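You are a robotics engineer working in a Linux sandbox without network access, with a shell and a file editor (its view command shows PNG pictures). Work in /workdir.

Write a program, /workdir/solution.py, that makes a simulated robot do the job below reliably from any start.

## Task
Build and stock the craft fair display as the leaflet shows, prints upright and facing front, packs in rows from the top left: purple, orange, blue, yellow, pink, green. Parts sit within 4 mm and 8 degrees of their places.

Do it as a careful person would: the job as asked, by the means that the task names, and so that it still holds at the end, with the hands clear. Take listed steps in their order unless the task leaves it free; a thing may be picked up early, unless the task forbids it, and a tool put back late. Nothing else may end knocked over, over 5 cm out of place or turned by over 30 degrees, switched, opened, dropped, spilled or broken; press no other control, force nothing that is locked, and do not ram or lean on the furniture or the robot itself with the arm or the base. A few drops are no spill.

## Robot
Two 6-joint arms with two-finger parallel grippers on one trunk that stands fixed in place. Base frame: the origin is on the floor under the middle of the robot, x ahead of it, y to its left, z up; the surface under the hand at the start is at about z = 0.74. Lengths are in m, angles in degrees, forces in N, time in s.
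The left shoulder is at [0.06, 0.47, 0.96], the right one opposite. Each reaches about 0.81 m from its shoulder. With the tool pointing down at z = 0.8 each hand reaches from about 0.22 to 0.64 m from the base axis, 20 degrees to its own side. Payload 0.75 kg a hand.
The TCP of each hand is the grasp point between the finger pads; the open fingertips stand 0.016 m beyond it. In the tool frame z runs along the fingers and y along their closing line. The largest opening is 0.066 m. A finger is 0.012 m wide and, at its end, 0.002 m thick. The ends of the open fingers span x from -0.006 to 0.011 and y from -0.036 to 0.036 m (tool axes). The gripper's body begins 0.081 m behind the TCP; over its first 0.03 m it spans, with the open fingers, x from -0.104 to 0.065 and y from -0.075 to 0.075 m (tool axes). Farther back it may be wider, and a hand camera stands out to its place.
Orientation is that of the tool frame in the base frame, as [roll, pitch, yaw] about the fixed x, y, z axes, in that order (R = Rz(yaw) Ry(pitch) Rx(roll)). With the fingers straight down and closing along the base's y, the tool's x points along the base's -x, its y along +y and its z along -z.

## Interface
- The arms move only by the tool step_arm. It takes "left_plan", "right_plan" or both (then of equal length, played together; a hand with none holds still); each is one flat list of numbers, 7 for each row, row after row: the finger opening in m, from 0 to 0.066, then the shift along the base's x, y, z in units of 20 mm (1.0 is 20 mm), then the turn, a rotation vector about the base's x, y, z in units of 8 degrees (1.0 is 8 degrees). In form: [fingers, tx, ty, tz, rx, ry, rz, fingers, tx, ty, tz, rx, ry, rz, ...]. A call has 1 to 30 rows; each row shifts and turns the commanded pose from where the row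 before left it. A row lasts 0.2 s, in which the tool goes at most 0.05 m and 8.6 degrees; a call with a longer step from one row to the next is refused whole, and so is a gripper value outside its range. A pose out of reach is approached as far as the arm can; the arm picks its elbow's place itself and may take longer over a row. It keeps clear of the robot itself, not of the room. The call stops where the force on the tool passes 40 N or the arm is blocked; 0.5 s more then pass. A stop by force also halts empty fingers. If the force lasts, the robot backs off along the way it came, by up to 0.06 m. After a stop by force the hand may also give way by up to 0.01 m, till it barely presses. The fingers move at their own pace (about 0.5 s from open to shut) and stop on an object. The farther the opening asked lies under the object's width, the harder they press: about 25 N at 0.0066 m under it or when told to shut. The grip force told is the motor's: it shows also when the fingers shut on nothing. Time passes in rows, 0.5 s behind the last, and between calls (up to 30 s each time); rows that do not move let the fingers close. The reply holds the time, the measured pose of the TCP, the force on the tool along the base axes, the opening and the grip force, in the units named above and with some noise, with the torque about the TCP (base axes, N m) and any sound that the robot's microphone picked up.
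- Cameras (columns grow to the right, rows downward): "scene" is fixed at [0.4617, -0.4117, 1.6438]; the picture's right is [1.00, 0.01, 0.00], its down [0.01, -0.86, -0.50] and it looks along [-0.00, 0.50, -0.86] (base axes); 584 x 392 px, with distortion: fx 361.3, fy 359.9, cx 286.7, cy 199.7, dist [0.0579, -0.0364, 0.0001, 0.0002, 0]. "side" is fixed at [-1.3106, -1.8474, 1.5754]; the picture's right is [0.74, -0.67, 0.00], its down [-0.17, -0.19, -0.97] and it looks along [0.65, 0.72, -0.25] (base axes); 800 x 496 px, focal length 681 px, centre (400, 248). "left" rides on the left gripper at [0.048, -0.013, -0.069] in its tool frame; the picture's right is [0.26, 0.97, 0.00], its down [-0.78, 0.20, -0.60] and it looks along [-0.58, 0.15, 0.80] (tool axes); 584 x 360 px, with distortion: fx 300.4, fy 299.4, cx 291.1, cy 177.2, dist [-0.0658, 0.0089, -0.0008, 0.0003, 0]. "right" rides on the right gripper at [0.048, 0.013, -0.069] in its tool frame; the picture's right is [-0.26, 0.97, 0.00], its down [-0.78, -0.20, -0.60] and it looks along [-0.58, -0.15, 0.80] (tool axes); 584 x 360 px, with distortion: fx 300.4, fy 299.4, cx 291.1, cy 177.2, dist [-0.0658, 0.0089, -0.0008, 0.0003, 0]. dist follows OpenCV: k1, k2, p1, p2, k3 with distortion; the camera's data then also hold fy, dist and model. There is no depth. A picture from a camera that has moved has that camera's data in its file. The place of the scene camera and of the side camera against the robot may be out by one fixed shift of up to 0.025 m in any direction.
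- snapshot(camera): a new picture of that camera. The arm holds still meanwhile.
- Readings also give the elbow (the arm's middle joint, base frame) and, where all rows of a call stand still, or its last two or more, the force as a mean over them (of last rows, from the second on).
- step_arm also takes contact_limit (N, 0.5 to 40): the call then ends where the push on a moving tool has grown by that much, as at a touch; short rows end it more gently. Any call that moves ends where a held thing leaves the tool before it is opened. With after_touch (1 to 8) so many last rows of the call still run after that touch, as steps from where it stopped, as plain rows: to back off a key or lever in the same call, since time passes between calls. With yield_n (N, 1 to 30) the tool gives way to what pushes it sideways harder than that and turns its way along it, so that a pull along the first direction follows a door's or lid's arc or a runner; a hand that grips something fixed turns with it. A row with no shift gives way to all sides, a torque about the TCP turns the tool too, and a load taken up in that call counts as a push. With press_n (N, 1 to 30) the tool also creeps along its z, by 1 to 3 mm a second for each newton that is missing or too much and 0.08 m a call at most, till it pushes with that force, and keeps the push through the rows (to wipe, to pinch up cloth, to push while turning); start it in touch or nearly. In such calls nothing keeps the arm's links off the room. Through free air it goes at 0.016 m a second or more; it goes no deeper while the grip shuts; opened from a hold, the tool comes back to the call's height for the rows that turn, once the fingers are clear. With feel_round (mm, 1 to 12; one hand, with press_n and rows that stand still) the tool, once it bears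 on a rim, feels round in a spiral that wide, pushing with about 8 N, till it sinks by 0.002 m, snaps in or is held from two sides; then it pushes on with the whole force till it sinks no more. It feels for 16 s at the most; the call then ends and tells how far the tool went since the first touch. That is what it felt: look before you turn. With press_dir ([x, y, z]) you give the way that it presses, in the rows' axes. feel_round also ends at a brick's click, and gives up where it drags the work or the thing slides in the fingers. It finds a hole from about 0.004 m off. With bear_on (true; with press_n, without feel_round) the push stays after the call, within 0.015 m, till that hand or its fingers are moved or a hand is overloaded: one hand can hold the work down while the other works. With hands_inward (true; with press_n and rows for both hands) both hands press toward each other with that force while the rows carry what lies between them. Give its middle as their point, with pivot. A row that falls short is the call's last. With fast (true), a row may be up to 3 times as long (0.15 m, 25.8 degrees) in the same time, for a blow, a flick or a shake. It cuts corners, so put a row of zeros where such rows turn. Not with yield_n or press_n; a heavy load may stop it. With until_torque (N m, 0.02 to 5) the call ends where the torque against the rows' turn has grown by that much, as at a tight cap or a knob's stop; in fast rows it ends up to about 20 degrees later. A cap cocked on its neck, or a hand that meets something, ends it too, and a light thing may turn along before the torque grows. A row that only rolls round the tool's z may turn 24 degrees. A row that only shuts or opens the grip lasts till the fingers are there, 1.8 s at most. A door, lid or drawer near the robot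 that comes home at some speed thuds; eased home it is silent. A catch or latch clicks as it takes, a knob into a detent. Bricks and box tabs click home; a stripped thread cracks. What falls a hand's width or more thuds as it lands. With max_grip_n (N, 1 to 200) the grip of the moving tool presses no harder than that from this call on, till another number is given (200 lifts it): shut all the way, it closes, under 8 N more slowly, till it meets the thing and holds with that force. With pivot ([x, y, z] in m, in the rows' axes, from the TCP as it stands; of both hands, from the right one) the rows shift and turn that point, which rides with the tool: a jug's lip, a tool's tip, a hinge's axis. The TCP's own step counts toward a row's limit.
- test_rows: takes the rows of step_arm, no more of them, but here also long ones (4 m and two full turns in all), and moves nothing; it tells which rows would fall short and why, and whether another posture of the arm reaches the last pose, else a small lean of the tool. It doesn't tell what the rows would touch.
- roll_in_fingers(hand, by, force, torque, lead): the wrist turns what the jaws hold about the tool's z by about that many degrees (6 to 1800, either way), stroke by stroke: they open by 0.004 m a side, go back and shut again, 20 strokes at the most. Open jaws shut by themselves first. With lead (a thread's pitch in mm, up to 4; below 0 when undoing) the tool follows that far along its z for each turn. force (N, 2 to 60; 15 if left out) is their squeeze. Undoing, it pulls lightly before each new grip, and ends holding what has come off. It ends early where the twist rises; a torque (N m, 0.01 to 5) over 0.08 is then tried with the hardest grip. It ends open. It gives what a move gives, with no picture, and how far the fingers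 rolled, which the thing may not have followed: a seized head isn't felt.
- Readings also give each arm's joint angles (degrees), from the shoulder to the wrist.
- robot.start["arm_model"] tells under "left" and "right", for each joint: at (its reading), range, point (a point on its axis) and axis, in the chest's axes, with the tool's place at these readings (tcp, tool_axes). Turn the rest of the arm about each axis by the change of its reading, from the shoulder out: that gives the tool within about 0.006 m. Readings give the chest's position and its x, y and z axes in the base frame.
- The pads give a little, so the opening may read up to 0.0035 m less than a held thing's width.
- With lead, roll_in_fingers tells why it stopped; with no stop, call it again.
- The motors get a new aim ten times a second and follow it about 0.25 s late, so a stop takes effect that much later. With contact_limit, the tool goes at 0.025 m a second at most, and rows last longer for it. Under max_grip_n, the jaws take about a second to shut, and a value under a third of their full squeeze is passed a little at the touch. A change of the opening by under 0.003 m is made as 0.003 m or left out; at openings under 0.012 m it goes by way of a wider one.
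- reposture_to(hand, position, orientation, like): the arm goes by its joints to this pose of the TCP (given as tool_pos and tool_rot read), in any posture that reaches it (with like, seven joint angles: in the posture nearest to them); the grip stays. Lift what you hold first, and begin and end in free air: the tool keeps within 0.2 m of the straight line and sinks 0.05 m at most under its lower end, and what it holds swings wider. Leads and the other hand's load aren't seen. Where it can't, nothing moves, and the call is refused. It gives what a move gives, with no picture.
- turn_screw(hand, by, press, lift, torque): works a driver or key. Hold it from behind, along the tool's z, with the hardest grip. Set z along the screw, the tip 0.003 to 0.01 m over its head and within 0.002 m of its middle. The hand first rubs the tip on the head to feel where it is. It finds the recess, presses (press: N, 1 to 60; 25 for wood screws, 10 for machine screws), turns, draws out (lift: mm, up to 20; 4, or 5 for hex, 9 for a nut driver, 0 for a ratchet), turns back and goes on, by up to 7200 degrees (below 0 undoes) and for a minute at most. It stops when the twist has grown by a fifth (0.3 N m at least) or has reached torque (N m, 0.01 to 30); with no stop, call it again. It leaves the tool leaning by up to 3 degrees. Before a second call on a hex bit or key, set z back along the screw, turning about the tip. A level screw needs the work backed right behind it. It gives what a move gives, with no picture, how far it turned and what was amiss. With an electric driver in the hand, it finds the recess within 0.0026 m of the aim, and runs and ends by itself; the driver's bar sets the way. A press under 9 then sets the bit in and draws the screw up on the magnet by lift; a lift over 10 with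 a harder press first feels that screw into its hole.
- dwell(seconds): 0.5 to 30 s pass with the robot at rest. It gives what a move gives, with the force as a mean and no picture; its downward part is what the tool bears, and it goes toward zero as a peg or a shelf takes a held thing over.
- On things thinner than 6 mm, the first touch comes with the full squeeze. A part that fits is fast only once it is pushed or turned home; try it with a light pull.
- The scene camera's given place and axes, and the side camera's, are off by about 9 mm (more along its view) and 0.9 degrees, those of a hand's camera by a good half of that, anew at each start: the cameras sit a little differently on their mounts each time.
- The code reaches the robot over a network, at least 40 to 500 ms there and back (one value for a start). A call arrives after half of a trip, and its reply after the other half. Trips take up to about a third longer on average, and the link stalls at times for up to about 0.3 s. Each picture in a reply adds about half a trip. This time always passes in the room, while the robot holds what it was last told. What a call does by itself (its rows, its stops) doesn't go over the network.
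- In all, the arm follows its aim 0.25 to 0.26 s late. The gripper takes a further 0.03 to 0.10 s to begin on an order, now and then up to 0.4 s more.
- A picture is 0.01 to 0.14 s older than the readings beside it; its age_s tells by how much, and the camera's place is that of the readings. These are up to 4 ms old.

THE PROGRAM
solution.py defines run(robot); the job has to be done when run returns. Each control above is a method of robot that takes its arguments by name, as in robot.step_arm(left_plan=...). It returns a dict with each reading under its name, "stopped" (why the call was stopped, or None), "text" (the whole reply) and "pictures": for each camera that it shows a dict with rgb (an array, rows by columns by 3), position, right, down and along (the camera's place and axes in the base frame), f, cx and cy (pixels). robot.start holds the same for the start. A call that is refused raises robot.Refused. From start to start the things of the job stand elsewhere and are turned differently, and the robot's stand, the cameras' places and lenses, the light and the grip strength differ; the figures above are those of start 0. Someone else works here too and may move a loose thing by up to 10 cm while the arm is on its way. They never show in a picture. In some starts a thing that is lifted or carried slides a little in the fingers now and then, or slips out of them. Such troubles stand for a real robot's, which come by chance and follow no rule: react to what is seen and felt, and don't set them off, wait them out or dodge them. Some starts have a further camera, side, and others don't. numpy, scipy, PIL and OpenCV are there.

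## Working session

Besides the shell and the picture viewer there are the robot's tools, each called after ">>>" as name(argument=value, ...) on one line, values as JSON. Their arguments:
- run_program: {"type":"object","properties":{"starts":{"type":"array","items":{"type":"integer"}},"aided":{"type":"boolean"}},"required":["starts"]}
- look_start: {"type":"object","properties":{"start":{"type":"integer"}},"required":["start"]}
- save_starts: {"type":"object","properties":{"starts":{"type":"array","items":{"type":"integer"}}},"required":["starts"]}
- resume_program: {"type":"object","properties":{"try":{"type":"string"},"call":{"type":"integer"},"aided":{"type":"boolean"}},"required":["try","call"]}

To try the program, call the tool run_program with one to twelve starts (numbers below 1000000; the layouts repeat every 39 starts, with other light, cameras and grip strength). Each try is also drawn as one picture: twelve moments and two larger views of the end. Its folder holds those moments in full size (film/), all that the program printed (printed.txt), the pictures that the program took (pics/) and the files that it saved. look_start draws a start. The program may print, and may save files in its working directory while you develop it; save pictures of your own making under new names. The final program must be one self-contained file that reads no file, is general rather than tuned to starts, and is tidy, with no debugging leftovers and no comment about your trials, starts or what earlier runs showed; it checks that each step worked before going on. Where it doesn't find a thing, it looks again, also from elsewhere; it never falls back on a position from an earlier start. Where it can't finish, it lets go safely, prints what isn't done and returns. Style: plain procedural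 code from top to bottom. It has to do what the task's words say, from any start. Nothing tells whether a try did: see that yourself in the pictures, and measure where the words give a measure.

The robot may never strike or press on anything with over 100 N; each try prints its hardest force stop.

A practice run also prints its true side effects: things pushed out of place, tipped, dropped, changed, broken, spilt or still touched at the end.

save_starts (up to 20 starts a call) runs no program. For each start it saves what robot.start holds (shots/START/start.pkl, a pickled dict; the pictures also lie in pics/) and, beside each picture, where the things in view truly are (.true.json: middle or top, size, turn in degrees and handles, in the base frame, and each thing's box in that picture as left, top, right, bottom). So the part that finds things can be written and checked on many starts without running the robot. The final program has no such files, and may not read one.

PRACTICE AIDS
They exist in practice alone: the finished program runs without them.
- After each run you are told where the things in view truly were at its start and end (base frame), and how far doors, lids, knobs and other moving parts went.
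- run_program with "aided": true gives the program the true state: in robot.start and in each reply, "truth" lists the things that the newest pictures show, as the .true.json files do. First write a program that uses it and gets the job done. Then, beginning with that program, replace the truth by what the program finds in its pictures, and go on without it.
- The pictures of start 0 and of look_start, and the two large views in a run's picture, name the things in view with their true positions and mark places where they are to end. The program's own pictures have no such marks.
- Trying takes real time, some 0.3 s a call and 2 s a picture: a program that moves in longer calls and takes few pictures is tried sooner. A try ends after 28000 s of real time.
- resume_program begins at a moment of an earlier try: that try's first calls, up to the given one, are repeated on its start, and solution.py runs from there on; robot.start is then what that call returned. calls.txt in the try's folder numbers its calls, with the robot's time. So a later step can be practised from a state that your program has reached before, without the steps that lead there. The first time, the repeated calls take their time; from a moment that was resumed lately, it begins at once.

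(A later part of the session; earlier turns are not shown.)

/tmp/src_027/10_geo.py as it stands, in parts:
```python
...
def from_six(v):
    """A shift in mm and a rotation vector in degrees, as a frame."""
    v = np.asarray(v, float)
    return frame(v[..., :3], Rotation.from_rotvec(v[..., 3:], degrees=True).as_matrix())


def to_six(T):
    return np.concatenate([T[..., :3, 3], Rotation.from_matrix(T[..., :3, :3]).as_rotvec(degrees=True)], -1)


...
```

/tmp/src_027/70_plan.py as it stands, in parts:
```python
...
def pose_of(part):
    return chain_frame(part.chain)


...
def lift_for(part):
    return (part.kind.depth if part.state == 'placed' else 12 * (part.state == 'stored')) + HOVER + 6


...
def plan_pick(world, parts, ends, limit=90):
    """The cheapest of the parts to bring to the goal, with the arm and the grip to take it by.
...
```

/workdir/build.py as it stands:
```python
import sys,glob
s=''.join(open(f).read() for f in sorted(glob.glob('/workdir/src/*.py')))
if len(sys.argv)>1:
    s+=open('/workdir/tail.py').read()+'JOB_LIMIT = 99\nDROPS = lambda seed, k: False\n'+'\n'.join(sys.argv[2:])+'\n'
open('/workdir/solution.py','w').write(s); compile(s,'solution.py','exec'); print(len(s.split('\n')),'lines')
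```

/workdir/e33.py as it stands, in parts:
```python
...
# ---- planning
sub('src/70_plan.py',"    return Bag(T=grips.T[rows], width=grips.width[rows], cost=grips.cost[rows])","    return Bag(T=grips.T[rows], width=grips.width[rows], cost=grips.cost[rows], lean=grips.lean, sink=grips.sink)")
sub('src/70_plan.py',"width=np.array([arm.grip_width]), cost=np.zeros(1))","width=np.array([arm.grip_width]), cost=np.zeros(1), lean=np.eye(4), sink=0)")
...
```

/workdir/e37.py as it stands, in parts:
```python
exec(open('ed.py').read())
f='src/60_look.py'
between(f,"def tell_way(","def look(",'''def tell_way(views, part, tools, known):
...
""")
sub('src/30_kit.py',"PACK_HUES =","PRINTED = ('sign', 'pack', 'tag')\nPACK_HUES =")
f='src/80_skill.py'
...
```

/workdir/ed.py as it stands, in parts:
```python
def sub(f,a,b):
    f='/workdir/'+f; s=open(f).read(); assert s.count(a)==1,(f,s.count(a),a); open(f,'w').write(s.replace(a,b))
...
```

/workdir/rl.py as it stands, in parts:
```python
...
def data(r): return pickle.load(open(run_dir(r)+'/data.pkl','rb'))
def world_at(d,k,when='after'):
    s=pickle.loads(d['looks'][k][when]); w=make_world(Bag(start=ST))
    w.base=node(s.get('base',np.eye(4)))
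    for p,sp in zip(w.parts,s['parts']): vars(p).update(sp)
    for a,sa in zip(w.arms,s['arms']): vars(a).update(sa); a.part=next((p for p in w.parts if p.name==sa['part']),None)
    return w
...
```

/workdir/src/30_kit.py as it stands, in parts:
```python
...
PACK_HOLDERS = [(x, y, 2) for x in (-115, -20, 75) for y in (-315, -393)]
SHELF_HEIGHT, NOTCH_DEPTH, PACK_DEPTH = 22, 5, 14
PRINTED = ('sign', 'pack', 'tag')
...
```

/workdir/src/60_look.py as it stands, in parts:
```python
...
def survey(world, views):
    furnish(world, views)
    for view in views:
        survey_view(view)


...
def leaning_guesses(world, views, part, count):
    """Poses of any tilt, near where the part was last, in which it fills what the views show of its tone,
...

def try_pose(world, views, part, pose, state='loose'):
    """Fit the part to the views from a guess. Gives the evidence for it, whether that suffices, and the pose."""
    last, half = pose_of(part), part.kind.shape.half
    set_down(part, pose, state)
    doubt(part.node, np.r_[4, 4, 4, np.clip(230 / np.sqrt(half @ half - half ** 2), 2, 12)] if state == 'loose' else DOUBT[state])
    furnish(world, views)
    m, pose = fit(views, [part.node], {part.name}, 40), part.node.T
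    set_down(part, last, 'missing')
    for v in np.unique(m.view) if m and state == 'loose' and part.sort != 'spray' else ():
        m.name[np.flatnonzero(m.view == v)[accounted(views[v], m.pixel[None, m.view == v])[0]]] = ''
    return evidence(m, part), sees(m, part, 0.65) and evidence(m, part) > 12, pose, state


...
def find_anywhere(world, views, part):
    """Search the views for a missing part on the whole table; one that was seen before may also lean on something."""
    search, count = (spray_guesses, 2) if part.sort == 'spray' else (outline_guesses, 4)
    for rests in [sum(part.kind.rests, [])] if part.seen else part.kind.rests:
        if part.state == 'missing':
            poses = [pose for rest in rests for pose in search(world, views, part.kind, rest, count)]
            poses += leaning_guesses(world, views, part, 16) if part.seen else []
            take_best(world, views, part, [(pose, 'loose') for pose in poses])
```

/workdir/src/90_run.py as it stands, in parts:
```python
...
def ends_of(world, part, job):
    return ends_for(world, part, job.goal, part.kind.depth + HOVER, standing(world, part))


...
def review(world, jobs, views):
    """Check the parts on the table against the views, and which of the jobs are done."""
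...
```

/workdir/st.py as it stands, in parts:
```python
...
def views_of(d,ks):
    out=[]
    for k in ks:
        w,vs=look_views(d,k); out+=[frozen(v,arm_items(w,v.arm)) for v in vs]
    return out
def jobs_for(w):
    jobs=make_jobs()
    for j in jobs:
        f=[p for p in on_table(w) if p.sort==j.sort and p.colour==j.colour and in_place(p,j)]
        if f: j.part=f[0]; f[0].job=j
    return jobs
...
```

View /workdir/v/m.png

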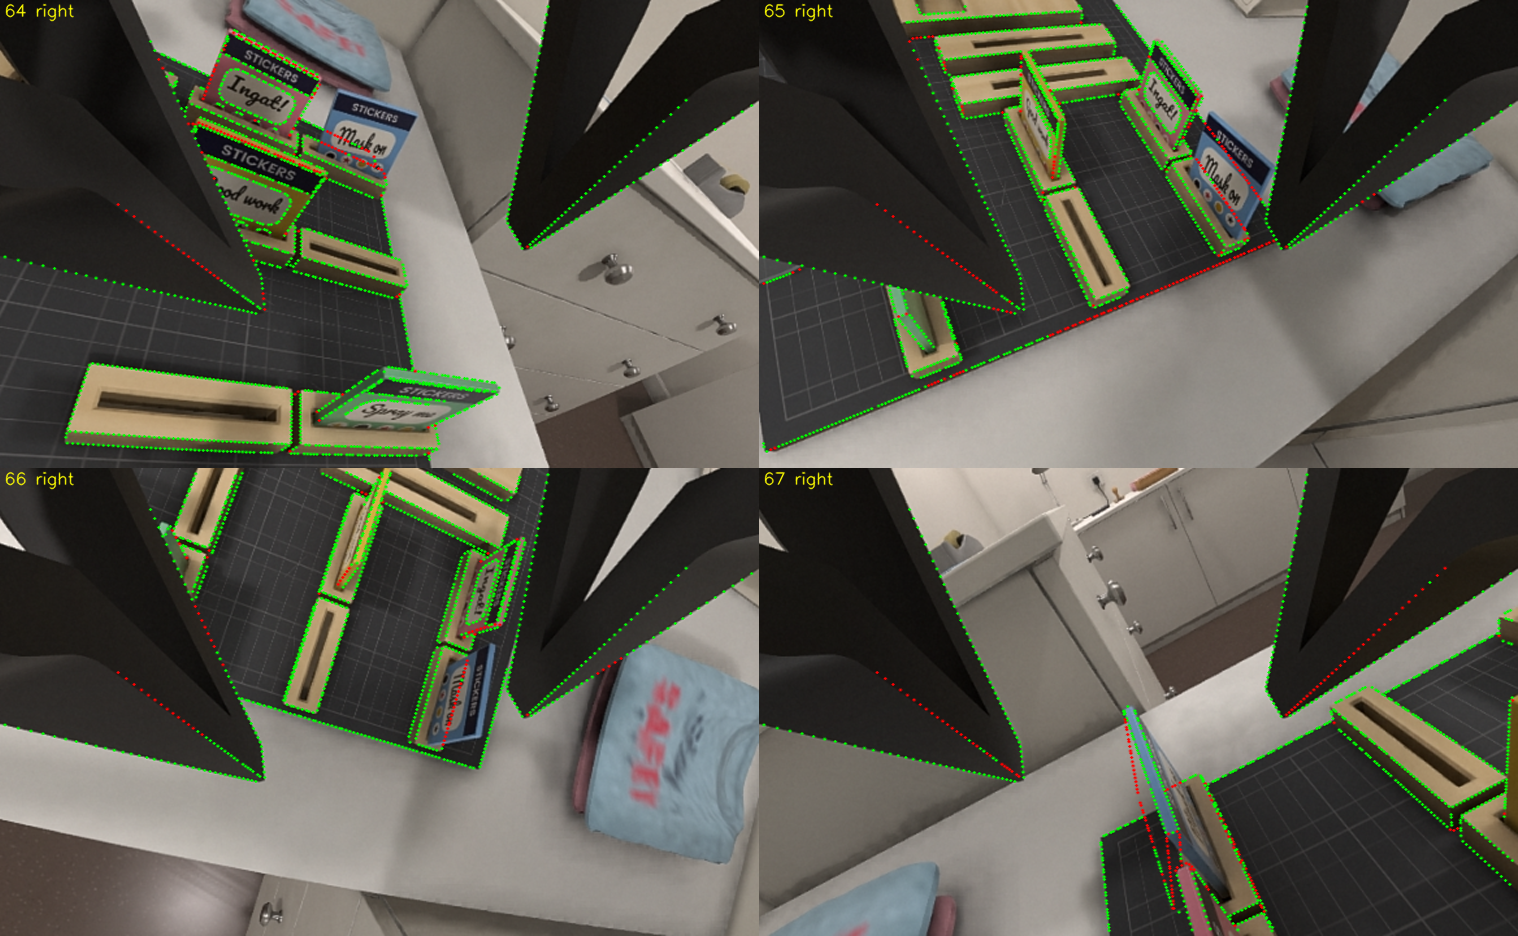

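```bash
cd /workdir && cat st.py | head -30 && cat > e38.py <<'E'
exec(open('ed.py').read())
f='src/60_look.py'
sub(f,'''def try_pose(''','''def wedged_guesses(part):
    """Poses in which the part has fallen back into its holder, with one end up on the rim."""
    span = part.kind.seat[-1] - part.kind.seat[0]
    tilt = np.degrees(np.cross(Z, span) * HOLDER_DEPTH / (span @ span))
    return [part.home.goal @ from_six(np.r_[HOLDER_DEPTH / 2 * Z, k * tilt]) for k in (-1, 1) if part.home]


def try_pose(''')
sub(f,"poses += leaning_guesses(world, views, part, 16) if part.seen else []","poses += leaning_guesses(world, views, part, 16) + wedged_guesses(part) if part.seen else []")
sub('src/30_kit.py',"SHELF_HEIGHT, NOTCH_DEPTH, PACK_DEPTH = 22, 5, 14","SHELF_HEIGHT, NOTCH_DEPTH, PACK_DEPTH, HOLDER_DEPTH = 22, 5, 14, 12")
sub('src/70_plan.py',"else 12 * (part.state == 'stored')","else HOLDER_DEPTH * (part.state == 'stored')")
E
python e38.py && grep -A60 "DO_JOB orange pack" runs/028_start63/log.txt | grep -v " play " | cut -c1-170 | head -45
```

```text
# helpers to redo take_stock offline
exec(open('/workdir/rl.py').read())
def views_of(d,ks):
    out=[]
    for k in ks:
        w,vs=look_views(d,k); out+=[frozen(v,arm_items(w,v.arm)) for v in vs]
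    return out
def jobs_for(w):
    jobs=make_jobs()
    for j in jobs:
        f=[p for p in on_table(w) if p.sort==j.sort and p.colour==j.colour and in_place(p,j)]
        if f: j.part=f[0]; f[0].job=j
    return jobs
def crop(v,c,r,scale,names=None):
    pc=put(inv(chain_frame(v.chain)),c); px=project(v,pc)
    if pc[2]<20 or not in_picture(v,px): return None
    R=r*v.lens[0]/pc[2]; im=draw(v,scale,names,flip=False); x0,y0=np.maximum(px-R,0)*scale; x1,y1=(px+R)*scale
    return cv2.resize(im[int(y0):int(y1),int(x0):int(x1)],(380,380))
 596.9 DO_JOB orange pack real 1040
 596.9 PICK_UP pack 4 right cost 10.4 lean0 sink0 w60 p[ 0  0 46] a[ 0.87  0.   -0.5 ] c[0.5  0.   0.87] real 1040
 606.0   look#53 n254 0.3s known 0.97/851 r [-0.2 -0.6 -0.5 -0.  -0.1 -0. ]
 606.0        pack 4 stored 0.98/183 at [ -19.6 -393.1    2.    -0.    -0.5    0. ] moved [ 0.4 -0.1  0.  -0.  -0.5  0. ]
 616.6 WILL DROP pack 4 ['right', 8, 58.9]
 616.6 PUT_IN right lean0 sink0 w60 p[ 1  0 45] a[ 0.87  0.   -0.5 ] c[0.5  0.   0.87] to [ 28. -40.  77.] real 1067
 633.4   STOPPED DEV DROP
 633.4 SETBACK in put_in the pack 4 has slipped out
 633.4 SETBACK in do_job the pack 4 has slipped out
 633.4 GET_CLEAR  real 1097
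 633.4 TAKE_STOCK
 637.3   look#54 n263 0.2s known 0.96/437 l [ 0.1  0.1 -0.1 -0.   0.  -0. ]
 637.3   look#55 n264 0.3s known 0.91/805 r [ 0.6 -0.4 -0.6  0.   0.   0. ]
 643.1   look#56 n266 0.2s known 0.94/503 l [ 0.1  0.   0.1  0.   0.1 -0. ]
 643.1   look#57 n267 0.2s known 0.92/834 r [-0.3 -0.3 -0.4 -0.1 -0.   0.1]
 648.3   look#58 n269 0.3s known 0.92/893 r [-0.3 -0.4 -0.3 -0.1  0.1 -0. ]
 648.3 LOOK_ROUND pack 4 real 1124
 660.4   look#59 n272 0.2s known 0.88/626 l [-0.5 -0.1 -0.2  0.1 -0.1  0. ]
 664.1   look#60 n274 0.3s known 0.91/786 l [-0.2 -0.2 -0.4  0.1 -0.  -0. ]
 669.5   look#61 n276 0.2s known 0.90/665 l [ 0.3  0.   0.1 -0.   0.  -0.1]
 679.6   look#62 n279 0.2s known 0.92/701 r [ 0.6  0.2 -0.2  0.1 -0.1  0. ]
 682.9   look#63 n281 0.2s known 0.87/824 r [ 0.4  0.3 -0.4  0.  -0.   0. ]
 689.6   look#64 n283 0.2s known 0.85/713 r [-0.6 -0.5  0.6 -0.1 -0.   0.1]
 694.6   look#65 n285 0.2s known 0.93/737 r [ 0.4 -0.3  0.2  0.  -0.1  0.1]
 728.5   look#66 n287 0.2s known 0.99/189 l [-0.4  0.  -0.2 -0.  -0.  -0. ]
 728.5   look#67 n288 0.2s known 0.89/368 r [ 0.2  0.6  0.5  0.  -0.1  0. ]
 736.0   look#68 n290 0.2s known 0.96/497 l [ 0.1  0.4 -0.3 -0.1 -0.1 -0.1]
 761.2   look#69 n292 0.2s known 0.98/691 l [-0.1  0.2 -0.1 -0.1  0.  -0. ]
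 761.2   look#70 n293 0.3s known 0.89/739 r [ 0.2  0.8 -0.3  0.   0.   0.1]
 768.7   look#71 n295 0.3s known 0.97/828 r [ 0.7  0.2  0.7 -0.  -0.   0.1]
 768.7   stock 85s [('pack 4', 'missing', 'orange')]
 768.7         spray loose [-179.3 -182.8   -0.2] [-0.   0.1 70.7]
 768.7 DO_JOB orange pack real 1338
 768.7 SETBACK in do_job the part is not found
 768.7 GET_CLEAR  real 1338
 768.7 TAKE_STOCK
 796.9   look#72 n297 0.2s known 0.97/649 l [ 0.1  0.  -0.6 -0.  -0.1  0. ]
 796.9   look#73 n298 0.2s known 0.95/744 r [ 0.9  0.5  0.6 -0.  -0.   0. ]
 802.4   look#74 n300 0.2s known 0.96/583 l [-0.2  0.6 -0.4 -0.1 -0.  -0. ]
 802.4   look#75 n301 0.2s known 0.88/670 r [ 0.5  0.2  0.2 -0.  -0.   0.1]
 807.5   look#76 n303 0.2s known 0.94/812 r [ 0.9 -0.  -0.1  0.  -0.   0. ]
 807.5 LOOK_ROUND pack 4 real 1387
 813.8   look#77 n305 0.2s known 0.93/701 l [-0.2  0.4 -0.2 -0.1 -0.  -0.1]
 819.5   look#78 n307 0.3s known 0.90/888 l [ 0.1  0.1  0.2  0.   0.  -0.1]
 822.9   look#79 n309 0.2s known 0.89/614 l [ 0.6  0.2  0.1 -0.  -0.  -0. ]
```

```bash
cd /workdir && cat > g5.py <<'E'
exec(open('st.py').read())
d=data('028_start65'); views=views_of(d,range(55,67)); w=world_at(d,66); jobs=jobs_for(w)
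p=next(p for p in w.parts if p.name=='pack 6'); print(p.state,p.seen,len(wedged_guesses(p)),wedged_guesses(w.parts[8]))
survey(w,views); find_anywhere(w,views,p); print(p.state,to_six(pose_of(p)).round(1),p.ways)
review(w,jobs,views); print(p.state,to_six(pose_of(p)).round(1))
job=next(j for j in jobs if not j.part); plan=plan_pick(w,[p],ends_of(w,p,job)); print(job.name,plan and plan.cost)
E
OMP_NUM_THREADS=1 python g5.py; python build.py dev
```

```text
missing True 2 []
loose [  75.5 -399.3    8.2  -12.1   -0.4    0. ] [-0. -6. -6. -6. -6. -6. -6. -6.]
loose [  75.5 -399.3    8.2  -12.2   -0.4   -0. ]
blue pack 11.786294855278172
2571 lines
```

>>> run_program(starts=[112,113,114,115,116,117,118,119,120,121,122,123])

```text
start 112: the program ran to its end; ended at 1102 s after 626 calls; force stops 0; side effects: none; picture: runs/029_start112/film.png
truly, at the start (base frame, m): stepped side middle [0.561, -0.149, 0.831], turned -90.0 degrees; stepped side middle [0.561, -0.197, 0.831], turned -90.0 degrees; slotted shelf middle [0.366, 0.433, 0.759], turned 67.0 degrees; slotted shelf middle [0.485, 0.368, 0.759], turned -90.0 degrees; slotted shelf middle [0.535, 0.42, 0.759], turned 93.0 degrees; navy sign middle [0.63, 0.366, 0.782], turned -90.0 degrees; pink sticker pack middle [0.62, -0.259, 0.781], turned -90.0 degrees; green sticker pack middle [0.43, -0.337, 0.781], turned -90.0 degrees; blue sticker pack middle [0.62, -0.337, 0.781], turned -90.0 degrees; yellow sticker pack middle [0.525, -0.259, 0.781], turned -90.0 degrees; purple sticker pack middle [0.43, -0.259, 0.781], turned -90.0 degrees; orange sticker pack middle [0.525, -0.337, 0.781], turned -90.0 degrees; price tag middle [0.415, 0.186, 0.78], turned -90.0 degrees; purple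 tester spray middle [0.472, -0.242, 0.799], turned -78.0 degrees; display board middle [0.515, 0.056, 0.752], turned -90.0 degrees; display base middle [0.545, 0.056, 0.755], turned -90.0 degrees
truly, at the end (base frame, m): stepped side middle [0.545, -0.029, 0.831], turned -90.0 degrees; stepped side middle [0.545, 0.141, 0.831], turned -90.0 degrees; slotted shelf middle [0.572, 0.057, 0.828], turned 90.0 degrees; slotted shelf middle [0.496, 0.055, 0.78], turned -90.0 degrees; slotted shelf middle [0.535, 0.057, 0.804], turned 90.0 degrees; navy sign middle [0.605, 0.056, 0.908], turned -90.0 degrees; pink sticker pack middle [0.497, 0.094, 0.808], turned -90.0 degrees; green sticker pack middle [0.496, 0.016, 0.808], turned -90.0 degrees; blue sticker pack middle [0.535, 0.096, 0.832], turned -90.0 degrees; yellow sticker pack middle [0.535, 0.017, 0.832], turned -90.0 degrees; purple sticker pack middle [0.573, 0.096, 0.856], turned -90.0 degrees; orange sticker pack middle [0.572, 0.017, 0.856], turned -89.0 degrees; price tag middle [0.497, 0.197, 0.78], turned -90.0 degrees; purple tester spray middle [0.503, -0.093, 0.803], turned -90.0 degrees
top shelf: the shelf 3 does not go in
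top shelf: the shelf 3 does not go in
top shelf: the shelf 3 does not go in
The display is built and stocked.
sim 1102 s, real 2825 s, cpu 216 s, from 08:36:53, calls 626, done 14

start 113: the program ran to its end; ended at 786 s after 438 calls; force stops 0; side effects: none; picture: runs/029_start113/film.png
truly, at the start (base frame, m): stepped side middle [0.511, -0.149, 0.831], turned -90.0 degrees; stepped side middle [0.511, -0.197, 0.831], turned -90.0 degrees; slotted shelf middle [0.368, 0.408, 0.759], turned 85.0 degrees; slotted shelf middle [0.435, 0.368, 0.759], turned -90.0 degrees; slotted shelf middle [0.482, 0.354, 0.759], turned 85.0 degrees; navy sign middle [0.58, 0.366, 0.782], turned -90.0 degrees; pink sticker pack middle [0.57, -0.259, 0.781], turned -90.0 degrees; green sticker pack middle [0.38, -0.337, 0.781], turned -90.0 degrees; blue sticker pack middle [0.57, -0.337, 0.781], turned -90.0 degrees; yellow sticker pack middle [0.475, -0.259, 0.781], turned -90.0 degrees; purple sticker pack middle [0.38, -0.259, 0.781], turned -90.0 degrees; orange sticker pack middle [0.475, -0.337, 0.781], turned -90.0 degrees; price tag middle [0.365, 0.186, 0.78], turned -90.0 degrees; purple tester spray middle [0.327, 0.054, 0.799], turned 60.0 degrees; display board middle [0.465, 0.056, 0.752], turned -90.0 degrees; display base middle [0.495, 0.056, 0.755], turned -90.0 degrees
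truly, at the end (base frame, m): stepped side middle [0.496, 0.141, 0.831], turned -90.0 degrees; stepped side middle [0.496, -0.029, 0.831], turned -90.0 degrees; slotted shelf middle [0.524, 0.056, 0.828], turned 90.0 degrees; slotted shelf middle [0.485, 0.055, 0.804], turned 90.0 degrees; slotted shelf middle [0.448, 0.055, 0.78], turned 90.0 degrees; navy sign middle [0.556, 0.056, 0.908], turned -90.0 degrees; pink sticker pack middle [0.448, 0.095, 0.808], turned -90.0 degrees; green sticker pack middle [0.448, 0.015, 0.808], turned -90.0 degrees; blue sticker pack middle [0.486, 0.095, 0.832], turned -90.0 degrees; yellow sticker pack middle [0.485, 0.015, 0.832], turned -90.0 degrees; purple sticker pack middle [0.524, 0.096, 0.856], turned -90.0 degrees; orange sticker pack middle [0.524, 0.015, 0.856], turned -89.0 degrees; price tag middle [0.447, 0.197, 0.78], turned -90.0 degrees; purple tester spray middle [0.453, -0.093, 0.803], turned -90.0 degrees
bottom shelf: the shelf 3 is not seen where it was
The display is built and stocked.
sim 786 s, real 2114 s, cpu 159 s, from 08:35:46, calls 438, done 14

start 114: the program ran to its end; ended at 749 s after 378 calls; force stops 0; side effects: none; picture: runs/029_start114/film.png
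truly, at the start (base frame, m): stepped side middle [0.511, -0.149, 0.831], turned -90.0 degrees; stepped side middle [0.511, -0.197, 0.831], turned -90.0 degrees; slotted shelf middle [0.357, 0.422, 0.759], turned -114.0 degrees; slotted shelf middle [0.435, 0.368, 0.759], turned -90.0 degrees; slotted shelf middle [0.49, 0.366, 0.759], turned -92.0 degrees; navy sign middle [0.58, 0.366, 0.782], turned -90.0 degrees; pink sticker pack middle [0.57, -0.259, 0.781], turned -90.0 degrees; green sticker pack middle [0.38, -0.337, 0.781], turned -90.0 degrees; blue sticker pack middle [0.57, -0.337, 0.781], turned -90.0 degrees; yellow sticker pack middle [0.475, -0.259, 0.781], turned -90.0 degrees; purple sticker pack middle [0.38, -0.259, 0.781], turned -90.0 degrees; orange sticker pack middle [0.475, -0.337, 0.781], turned -90.0 degrees; price tag middle [0.365, 0.186, 0.78], turned -90.0 degrees; purple tester spray middle [0.532, -0.267, 0.799], turned 1.0 degrees; display base middle [0.495, 0.056, 0.755], turned -90.0 degrees; display board middle [0.465, 0.056, 0.752], turned -90.0 degrees
truly, at the end (base frame, m): stepped side middle [0.496, 0.141, 0.831], turned -90.0 degrees; stepped side middle [0.496, -0.029, 0.831], turned -90.0 degrees; slotted shelf middle [0.524, 0.055, 0.828], turned -90.0 degrees; slotted shelf middle [0.485, 0.056, 0.804], turned -90.0 degrees; slotted shelf middle [0.448, 0.055, 0.78], turned -90.0 degrees; navy sign middle [0.556, 0.055, 0.908], turned -90.0 degrees; pink sticker pack middle [0.449, 0.096, 0.808], turned -90.0 degrees; green sticker pack middle [0.448, 0.016, 0.808], turned -90.0 degrees; blue sticker pack middle [0.485, 0.096, 0.832], turned -89.0 degrees; yellow sticker pack middle [0.485, 0.017, 0.832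], turned -90.0 degrees; purple sticker pack middle [0.524, 0.096, 0.856], turned -90.0 degrees; orange sticker pack middle [0.524, 0.016, 0.856], turned -90.0 degrees; price tag middle [0.449, 0.198, 0.78], turned -90.0 degrees; purple tester spray middle [0.453, -0.093, 0.803], turned -90.0 degrees
The display is built and stocked.
sim 749 s, real 1989 s, cpu 145 s, from 08:36:48, calls 378, done 14

start 115: the program ran to its end; ended at 711 s after 395 calls; force stops 0; side effects: none; picture: runs/029_start115/film.png
truly, at the start (base frame, m): stepped side middle [0.511, -0.149, 0.831], turned -90.0 degrees; stepped side middle [0.511, -0.197, 0.831], turned -90.0 degrees; slotted shelf middle [0.316, 0.427, 0.759], turned -99.0 degrees; slotted shelf middle [0.443, 0.422, 0.759], turned 91.0 degrees; slotted shelf middle [0.521, 0.359, 0.759], turned 82.0 degrees; navy sign middle [0.58, 0.366, 0.782], turned -90.0 degrees; pink sticker pack middle [0.57, -0.259, 0.781], turned -90.0 degrees; green sticker pack middle [0.38, -0.337, 0.781], turned -90.0 degrees; blue sticker pack middle [0.57, -0.337, 0.781], turned -90.0 degrees; yellow sticker pack middle [0.475, -0.259, 0.781], turned -90.0 degrees; purple sticker pack middle [0.38, -0.259, 0.781], turned -90.0 degrees; orange sticker pack middle [0.475, -0.337, 0.781], turned -90.0 degrees; price tag middle [0.365, 0.186, 0.78], turned -90.0 degrees; purple tester spray middle [0.38, 0.014, 0.799], turned 98.0 degrees; display base middle [0.495, 0.056, 0.755], turned -90.0 degrees; display board middle [0.465, 0.056, 0.752], turned -90.0 degrees
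truly, at the end (base frame, m): stepped side middle [0.495, 0.141, 0.831], turned -90.0 degrees; stepped side middle [0.496, -0.029, 0.831], turned -90.0 degrees; slotted shelf middle [0.523, 0.056, 0.828], turned -90.0 degrees; slotted shelf middle [0.486, 0.056, 0.804], turned 90.0 degrees; slotted shelf middle [0.447, 0.057, 0.78], turned 90.0 degrees; navy sign middle [0.555, 0.056, 0.908], turned -90.0 degrees; pink sticker pack middle [0.447, 0.097, 0.808], turned -90.0 degrees; green sticker pack middle [0.447, 0.018, 0.808], turned -90.0 degrees; blue sticker pack middle [0.485, 0.095, 0.832], turned -90.0 degrees; yellow sticker pack middle [0.486, 0.016, 0.832], turned -90.0 degrees; purple sticker pack middle [0.523, 0.095, 0.856], turned -90.0 degrees; orange sticker pack middle [0.524, 0.017, 0.856], turned -90.0 degrees; price tag middle [0.447, 0.196, 0.78], turned -90.0 degrees; purple tester spray middle [0.454, -0.094, 0.803], turned -90.0 degrees
The display is built and stocked.
sim 711 s, real 1961 s, cpu 148 s, from 08:36:15, calls 395, done 14

start 116: the program ran to its end; ended at 787 s after 402 calls; force stops 0; side effects: none; picture: runs/029_start116/film.png
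truly, at the start (base frame, m): stepped side middle [0.511, -0.149, 0.831], turned -90.0 degrees; stepped side middle [0.511, -0.197, 0.831], turned -90.0 degrees; slotted shelf middle [0.322, 0.171, 0.759], turned 84.0 degrees; slotted shelf middle [0.366, 0.391, 0.759], turned -128.0 degrees; slotted shelf middle [0.631, 0.313, 0.758], turned 79.0 degrees; navy sign middle [0.58, 0.366, 0.782], turned -90.0 degrees; pink sticker pack middle [0.57, -0.259, 0.781], turned -90.0 degrees; green sticker pack middle [0.38, -0.337, 0.781], turned -90.0 degrees; blue sticker pack middle [0.57, -0.337, 0.781], turned -90.0 degrees; yellow sticker pack middle [0.475, -0.259, 0.781], turned -90.0 degrees; purple sticker pack middle [0.38, -0.259, 0.781], turned -90.0 degrees; orange sticker pack middle [0.475, -0.337, 0.781], turned -90.0 degrees; price tag middle [0.365, 0.186, 0.78], turned -90.0 degrees; purple tester spray middle [0.384, -0.176, 0.799], turned 11.0 degrees; display board middle [0.465, 0.056, 0.752], turned -90.0 degrees; display base middle [0.495, 0.056, 0.755], turned -90.0 degrees
truly, at the end (base frame, m): stepped side middle [0.496, -0.029, 0.831], turned -90.0 degrees; stepped side middle [0.496, 0.141, 0.831], turned -90.0 degrees; slotted shelf middle [0.524, 0.057, 0.828], turned -90.0 degrees; slotted shelf middle [0.485, 0.056, 0.804], turned -90.0 degrees; slotted shelf middle [0.447, 0.055, 0.78], turned 90.0 degrees; navy sign middle [0.555, 0.055, 0.908], turned -90.0 degrees; pink sticker pack middle [0.447, 0.095, 0.808], turned -90.0 degrees; green sticker pack middle [0.448, 0.016, 0.808], turned -90.0 degrees; blue sticker pack middle [0.485, 0.095, 0.832], turned -90.0 degrees; yellow sticker pack middle [0.485, 0.016, 0.832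], turned -90.0 degrees; purple sticker pack middle [0.524, 0.097, 0.856], turned -90.0 degrees; orange sticker pack middle [0.525, 0.018, 0.856], turned -90.0 degrees; price tag middle [0.447, 0.196, 0.78], turned -90.0 degrees; purple tester spray middle [0.453, -0.093, 0.803], turned -91.0 degrees
The display is built and stocked.
sim 787 s, real 2117 s, cpu 146 s, from 08:35:45, calls 402, done 14

start 117: the program ran to its end; ended at 97 s after 30 calls; force stops 0; side effects: none; picture: runs/029_start117/film.png
truly, at the start (base frame, m): stepped side middle [0.511, -0.099, 0.831], turned -90.0 degrees; stepped side middle [0.511, -0.147, 0.831], turned -90.0 degrees; slotted shelf middle [0.332, 0.396, 0.759], turned -97.0 degrees; slotted shelf middle [0.435, 0.418, 0.759], turned -90.0 degrees; slotted shelf middle [0.607, 0.356, 0.759], turned 90.0 degrees; navy sign middle [0.58, 0.416, 0.782], turned -90.0 degrees; pink sticker pack middle [0.57, -0.209, 0.781], turned -90.0 degrees; green sticker pack middle [0.38, -0.287, 0.781], turned -90.0 degrees; blue sticker pack middle [0.57, -0.287, 0.781], turned -90.0 degrees; yellow sticker pack middle [0.475, -0.209, 0.781], turned -90.0 degrees; purple sticker pack middle [0.38, -0.209, 0.781], turned -90.0 degrees; orange sticker pack middle [0.475, -0.287, 0.781], turned -90.0 degrees; price tag middle [0.365, 0.236, 0.78], turned -90.0 degrees; purple tester spray middle [0.307, 0.189, 0.799], turned -157.0 degrees; display board middle [0.465, 0.106, 0.752], turned -90.0 degrees; display base middle [0.495, 0.106, 0.755], turned -90.0 degrees
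truly, at the end (base frame, m): stepped side middle [0.511, -0.099, 0.831], turned -90.0 degrees; stepped side middle [0.511, -0.147, 0.831], turned -90.0 degrees; slotted shelf middle [0.332, 0.396, 0.759], turned -97.0 degrees; slotted shelf middle [0.435, 0.418, 0.759], turned -90.0 degrees; slotted shelf middle [0.607, 0.356, 0.759], turned 90.0 degrees; navy sign middle [0.58, 0.416, 0.782], turned -90.0 degrees; pink sticker pack middle [0.57, -0.209, 0.781], turned -90.0 degrees; green sticker pack middle [0.38, -0.287, 0.781], turned -90.0 degrees; blue sticker pack middle [0.57, -0.287, 0.781], turned -90.0 degrees; yellow sticker pack middle [0.475, -0.209, 0.781], turned -90.0 degrees; purple sticker pack middle [0.38, -0.209, 0.781], turned -90.0 degrees; orange sticker pack middle [0.475, -0.287, 0.781], turned -90.0 degrees; price tag middle [0.365, 0.236, 0.78], turned -90.0 degrees; purple tester spray middle [0.307, 0.189, 0.799], turned -157.0 degrees
stopped: out of reach
Not done: left side, right side, bottom shelf, middle shelf, top shelf, sign, purple pack, orange pack, blue pack, yellow pack, pink pack, green pack, tester spray, price tag
sim 97 s, real 356 s, cpu 60 s, from 08:36:18, calls 30, done 0

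start 118: the program ran to its end; ended at 916 s after 395 calls; force stops 0; side effects: none; picture: runs/029_start118/film.png
truly, at the start (base frame, m): stepped side middle [0.511, -0.149, 0.831], turned -90.0 degrees; stepped side middle [0.511, -0.197, 0.831], turned -90.0 degrees; slotted shelf middle [0.38, 0.37, 0.759], turned -88.0 degrees; slotted shelf middle [0.435, 0.368, 0.759], turned -90.0 degrees; slotted shelf middle [0.49, 0.366, 0.759], turned -92.0 degrees; navy sign middle [0.58, 0.366, 0.782], turned -90.0 degrees; pink sticker pack middle [0.57, -0.259, 0.781], turned -90.0 degrees; green sticker pack middle [0.38, -0.337, 0.781], turned -90.0 degrees; blue sticker pack middle [0.57, -0.337, 0.781], turned -90.0 degrees; yellow sticker pack middle [0.475, -0.259, 0.781], turned -90.0 degrees; purple sticker pack middle [0.38, -0.259, 0.781], turned -90.0 degrees; orange sticker pack middle [0.475, -0.337, 0.781], turned -90.0 degrees; price tag middle [0.365, 0.186, 0.78], turned -90.0 degrees; purple tester spray middle [0.344, -0.214, 0.799], turned 93.0 degrees; display board middle [0.465, 0.056, 0.752], turned -90.0 degrees; display base middle [0.495, 0.056, 0.755], turned -90.0 degrees
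truly, at the end (base frame, m): stepped side middle [0.496, 0.141, 0.831], turned -90.0 degrees; stepped side middle [0.496, -0.029, 0.831], turned -90.0 degrees; slotted shelf middle [0.486, 0.056, 0.804], turned -90.0 degrees; slotted shelf middle [0.524, 0.057, 0.828], turned -90.0 degrees; slotted shelf middle [0.448, 0.056, 0.78], turned -90.0 degrees; navy sign middle [0.556, 0.056, 0.908], turned -90.0 degrees; pink sticker pack middle [0.449, 0.096, 0.808], turned -90.0 degrees; green sticker pack middle [0.448, 0.017, 0.808], turned -90.0 degrees; blue sticker pack middle [0.487, 0.096, 0.832], turned -90.0 degrees; yellow sticker pack middle [0.486, 0.017, 0.832], turned -90.0 degrees; purple sticker pack middle [0.524, 0.096, 0.856], turned -90.0 degrees; orange sticker pack middle [0.524, 0.016, 0.856], turned -89.0 degrees; price tag middle [0.447, 0.196, 0.78], turned -90.0 degrees; purple tester spray middle [0.453, -0.093, 0.803], turned -90.0 degrees
middle shelf: the shelf 2 is not seen where it was
The display is built and stocked.
sim 916 s, real 2216 s, cpu 187 s, from 08:36:53, calls 395, done 14

start 119: the program ran to its end; ended at 686 s after 385 calls; force stops 0; side effects: none; picture: runs/029_start119/film.png
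truly, at the start (base frame, m): stepped side middle [0.511, -0.149, 0.831], turned -90.0 degrees; stepped side middle [0.511, -0.197, 0.831], turned -90.0 degrees; slotted shelf middle [0.38, 0.37, 0.759], turned -88.0 degrees; slotted shelf middle [0.325, 0.27, 0.759], turned -95.0 degrees; slotted shelf middle [0.469, 0.467, 0.759], turned -103.0 degrees; navy sign middle [0.58, 0.366, 0.782], turned -90.0 degrees; pink sticker pack middle [0.57, -0.259, 0.781], turned -90.0 degrees; green sticker pack middle [0.38, -0.337, 0.781], turned -90.0 degrees; blue sticker pack middle [0.57, -0.337, 0.781], turned -90.0 degrees; yellow sticker pack middle [0.475, -0.259, 0.781], turned -90.0 degrees; purple sticker pack middle [0.38, -0.259, 0.781], turned -90.0 degrees; orange sticker pack middle [0.475, -0.337, 0.781], turned -90.0 degrees; price tag middle [0.365, 0.186, 0.78], turned -90.0 degrees; purple tester spray middle [0.354, 0.05, 0.799], turned -18.0 degrees; display board middle [0.465, 0.056, 0.752], turned -90.0 degrees; display base middle [0.495, 0.056, 0.755], turned -90.0 degrees
truly, at the end (base frame, m): stepped side middle [0.494, 0.141, 0.831], turned -90.0 degrees; stepped side middle [0.495, -0.029, 0.831], turned -90.0 degrees; slotted shelf middle [0.522, 0.056, 0.828], turned -90.0 degrees; slotted shelf middle [0.483, 0.056, 0.804], turned -90.0 degrees; slotted shelf middle [0.445, 0.056, 0.78], turned -90.0 degrees; navy sign middle [0.554, 0.056, 0.908], turned -90.0 degrees; pink sticker pack middle [0.445, 0.095, 0.808], turned -90.0 degrees; green sticker pack middle [0.445, 0.016, 0.808], turned -90.0 degrees; blue sticker pack middle [0.484, 0.095, 0.832], turned -90.0 degrees; yellow sticker pack middle [0.483, 0.016, 0.832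], turned -90.0 degrees; purple sticker pack middle [0.523, 0.095, 0.856], turned -90.0 degrees; orange sticker pack middle [0.523, 0.017, 0.856], turned -90.0 degrees; price tag middle [0.445, 0.197, 0.78], turned -90.0 degrees; purple tester spray middle [0.452, -0.094, 0.803], turned -90.0 degrees
The display is built and stocked.
sim 686 s, real 1915 s, cpu 148 s, from 08:36:53, calls 385, done 14

start 120: the program ran to its end; ended at 724 s after 389 calls; force stops 0; side effects: none; picture: runs/029_start120/film.png
truly, at the start (base frame, m): stepped side middle [0.511, -0.149, 0.831], turned -90.0 degrees; stepped side middle [0.511, -0.197, 0.831], turned -90.0 degrees; slotted shelf middle [0.341, 0.382, 0.759], turned 113.0 degrees; slotted shelf middle [0.435, 0.368, 0.759], turned -90.0 degrees; slotted shelf middle [0.49, 0.366, 0.759], turned -92.0 degrees; navy sign middle [0.58, 0.366, 0.782], turned -90.0 degrees; pink sticker pack middle [0.57, -0.259, 0.781], turned -90.0 degrees; green sticker pack middle [0.38, -0.337, 0.781], turned -90.0 degrees; blue sticker pack middle [0.57, -0.337, 0.781], turned -90.0 degrees; yellow sticker pack middle [0.475, -0.259, 0.781], turned -90.0 degrees; purple sticker pack middle [0.38, -0.259, 0.781], turned -90.0 degrees; orange sticker pack middle [0.475, -0.337, 0.781], turned -90.0 degrees; price tag middle [0.365, 0.186, 0.78], turned -90.0 degrees; purple tester spray middle [0.317, -0.085, 0.799], turned -82.0 degrees; display board middle [0.465, 0.056, 0.752], turned -90.0 degrees; display base middle [0.495, 0.056, 0.755], turned -90.0 degrees
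truly, at the end (base frame, m): stepped side middle [0.496, 0.141, 0.831], turned -90.0 degrees; stepped side middle [0.496, -0.029, 0.831], turned -90.0 degrees; slotted shelf middle [0.523, 0.056, 0.828], turned -90.0 degrees; slotted shelf middle [0.448, 0.056, 0.78], turned -90.0 degrees; slotted shelf middle [0.486, 0.056, 0.804], turned -90.0 degrees; navy sign middle [0.556, 0.056, 0.908], turned -90.0 degrees; pink sticker pack middle [0.449, 0.095, 0.808], turned -90.0 degrees; green sticker pack middle [0.449, 0.017, 0.808], turned -90.0 degrees; blue sticker pack middle [0.487, 0.095, 0.832], turned -90.0 degrees; yellow sticker pack middle [0.487, 0.017, 0.832], turned -90.0 degrees; purple sticker pack middle [0.523, 0.096, 0.856], turned -90.0 degrees; orange sticker pack middle [0.523, 0.016, 0.856], turned -90.0 degrees; price tag middle [0.449, 0.197, 0.78], turned -90.0 degrees; purple tester spray middle [0.453, -0.093, 0.803], turned -91.0 degrees
The display is built and stocked.
sim 724 s, real 1998 s, cpu 153 s, from 08:36:18, calls 389, done 14

start 121: the program ran to its end; ended at 767 s after 393 calls; force stops 0; side effects: none; picture: runs/029_start121/film.png
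truly, at the start (base frame, m): stepped side middle [0.511, -0.149, 0.831], turned -90.0 degrees; stepped side middle [0.511, -0.197, 0.831], turned -90.0 degrees; slotted shelf middle [0.349, 0.371, 0.759], turned 75.0 degrees; slotted shelf middle [0.545, 0.411, 0.759], turned 90.0 degrees; slotted shelf middle [0.623, 0.444, 0.759], turned -95.0 degrees; navy sign middle [0.58, 0.366, 0.782], turned -90.0 degrees; pink sticker pack middle [0.57, -0.259, 0.781], turned -90.0 degrees; green sticker pack middle [0.38, -0.337, 0.781], turned -90.0 degrees; blue sticker pack middle [0.57, -0.337, 0.781], turned -90.0 degrees; yellow sticker pack middle [0.475, -0.259, 0.781], turned -90.0 degrees; purple sticker pack middle [0.38, -0.259, 0.781], turned -90.0 degrees; orange sticker pack middle [0.475, -0.337, 0.781], turned -90.0 degrees; price tag middle [0.365, 0.186, 0.78], turned -90.0 degrees; purple tester spray middle [0.357, -0.11, 0.799], turned -170.0 degrees; display base middle [0.495, 0.056, 0.755], turned -90.0 degrees; display board middle [0.465, 0.056, 0.752], turned -90.0 degrees
truly, at the end (base frame, m): stepped side middle [0.496, -0.029, 0.831], turned -90.0 degrees; stepped side middle [0.496, 0.141, 0.831], turned -90.0 degrees; slotted shelf middle [0.448, 0.056, 0.78], turned 90.0 degrees; slotted shelf middle [0.486, 0.055, 0.804], turned 90.0 degrees; slotted shelf middle [0.524, 0.056, 0.828], turned -90.0 degrees; navy sign middle [0.556, 0.057, 0.908], turned -90.0 degrees; pink sticker pack middle [0.448, 0.096, 0.808], turned -90.0 degrees; green sticker pack middle [0.449, 0.016, 0.808], turned -90.0 degrees; blue sticker pack middle [0.486, 0.094, 0.832], turned -90.0 degrees; yellow sticker pack middle [0.487, 0.015, 0.832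], turned -90.0 degrees; purple sticker pack middle [0.525, 0.096, 0.856], turned -90.0 degrees; orange sticker pack middle [0.524, 0.015, 0.856], turned -90.0 degrees; price tag middle [0.447, 0.197, 0.78], turned -90.0 degrees; purple tester spray middle [0.453, -0.094, 0.803], turned -90.0 degrees
top shelf: the shelf 3 needs another grip
sign: the part is not found
The display is built and stocked.
sim 767 s, real 2028 s, cpu 164 s, from 08:36:16, calls 393, done 14

start 122: the program ran to its end; ended at 698 s after 381 calls; force stops 0; side effects: none; picture: runs/029_start122/film.png
truly, at the start (base frame, m): stepped side middle [0.511, -0.149, 0.831], turned -90.0 degrees; stepped side middle [0.511, -0.197, 0.831], turned -90.0 degrees; slotted shelf middle [0.331, 0.425, 0.759], turned 103.0 degrees; slotted shelf middle [0.435, 0.368, 0.759], turned -90.0 degrees; slotted shelf middle [0.531, 0.39, 0.759], turned -88.0 degrees; navy sign middle [0.58, 0.366, 0.782], turned -90.0 degrees; pink sticker pack middle [0.57, -0.259, 0.781], turned -90.0 degrees; green sticker pack middle [0.38, -0.337, 0.781], turned -90.0 degrees; blue sticker pack middle [0.57, -0.337, 0.781], turned -90.0 degrees; yellow sticker pack middle [0.475, -0.259, 0.781], turned -90.0 degrees; purple sticker pack middle [0.38, -0.259, 0.781], turned -90.0 degrees; orange sticker pack middle [0.475, -0.337, 0.781], turned -90.0 degrees; price tag middle [0.365, 0.186, 0.78], turned -90.0 degrees; purple tester spray middle [0.309, -0.34, 0.799], turned 142.0 degrees; display board middle [0.465, 0.056, 0.752], turned -90.0 degrees; display base middle [0.495, 0.056, 0.755], turned -90.0 degrees
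truly, at the end (base frame, m): stepped side middle [0.496, 0.141, 0.831], turned -90.0 degrees; stepped side middle [0.496, -0.029, 0.831], turned -90.0 degrees; slotted shelf middle [0.486, 0.055, 0.804], turned 90.0 degrees; slotted shelf middle [0.448, 0.056, 0.78], turned -90.0 degrees; slotted shelf middle [0.523, 0.055, 0.828], turned -90.0 degrees; navy sign middle [0.556, 0.055, 0.908], turned -90.0 degrees; pink sticker pack middle [0.449, 0.095, 0.808], turned -90.0 degrees; green sticker pack middle [0.449, 0.017, 0.808], turned -90.0 degrees; blue sticker pack middle [0.487, 0.095, 0.832], turned -90.0 degrees; yellow sticker pack middle [0.487, 0.015, 0.832], turned -90.0 degrees; purple sticker pack middle [0.523, 0.094, 0.856], turned -90.0 degrees; orange sticker pack middle [0.524, 0.015, 0.856], turned -90.0 degrees; price tag middle [0.447, 0.197, 0.78], turned -90.0 degrees; purple tester spray middle [0.452, -0.093, 0.803], turned -90.0 degrees
The display is built and stocked.
sim 698 s, real 1942 s, cpu 142 s, from 08:35:44, calls 381, done 14

start 123: the program ran to its end; ended at 759 s after 423 calls; force stops 0; side effects: none; picture: runs/029_start123/film.png
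truly, at the start (base frame, m): stepped side middle [0.461, -0.049, 0.831], turned -90.0 degrees; stepped side middle [0.461, -0.097, 0.831], turned -90.0 degrees; slotted shelf middle [0.599, 0.535, 0.75], turned -90.0 degrees; slotted shelf middle [0.385, 0.468, 0.759], turned -90.0 degrees; slotted shelf middle [0.476, 0.55, 0.759], turned 78.0 degrees; navy sign middle [0.53, 0.466, 0.782], turned -90.0 degrees; pink sticker pack middle [0.52, -0.159, 0.781], turned -90.0 degrees; green sticker pack middle [0.33, -0.237, 0.781], turned -90.0 degrees; blue sticker pack middle [0.52, -0.237, 0.781], turned -90.0 degrees; yellow sticker pack middle [0.425, -0.159, 0.781], turned -90.0 degrees; purple sticker pack middle [0.33, -0.159, 0.781], turned -90.0 degrees; orange sticker pack middle [0.425, -0.237, 0.781], turned -90.0 degrees; price tag middle [0.315, 0.286, 0.78], turned -90.0 degrees; purple tester spray middle [0.57, 0.019, 0.799], turned -24.0 degrees; display base middle [0.445, 0.156, 0.755], turned -90.0 degrees; display board middle [0.415, 0.156, 0.752], turned -90.0 degrees
truly, at the end (base frame, m): stepped side middle [0.445, 0.24, 0.831], turned -90.0 degrees; stepped side middle [0.445, 0.071, 0.831], turned -90.0 degrees; slotted shelf middle [0.473, 0.155, 0.828], turned -90.0 degrees; slotted shelf middle [0.397, 0.156, 0.78], turned -90.0 degrees; slotted shelf middle [0.434, 0.156, 0.804], turned 90.0 degrees; navy sign middle [0.505, 0.156, 0.908], turned -90.0 degrees; pink sticker pack middle [0.398, 0.196, 0.808], turned -90.0 degrees; green sticker pack middle [0.398, 0.117, 0.808], turned -90.0 degrees; blue sticker pack middle [0.435, 0.196, 0.832], turned -90.0 degrees; yellow sticker pack middle [0.434, 0.116, 0.832], turned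 -90.0 degrees; purple sticker pack middle [0.474, 0.194, 0.856], turned -90.0 degrees; orange sticker pack middle [0.474, 0.115, 0.856], turned -90.0 degrees; price tag middle [0.397, 0.297, 0.78], turned -90.0 degrees; purple tester spray middle [0.403, 0.007, 0.803], turned -90.0 degrees; display base middle [0.445, 0.156, 0.755], turned -90.0 degrees; blue mask filter middle [0.69, -0.62, 0.903], its own corners [[0.645, -0.564, 0.903], [0.655, -0.683, 0.903], [0.735, -0.676, 0.903], [0.725, -0.557, 0.903]], 100% lying open
The display is built and stocked.
sim 759 s, real 2081 s, cpu 148 s, from 08:35:47, calls 423, done 14
```

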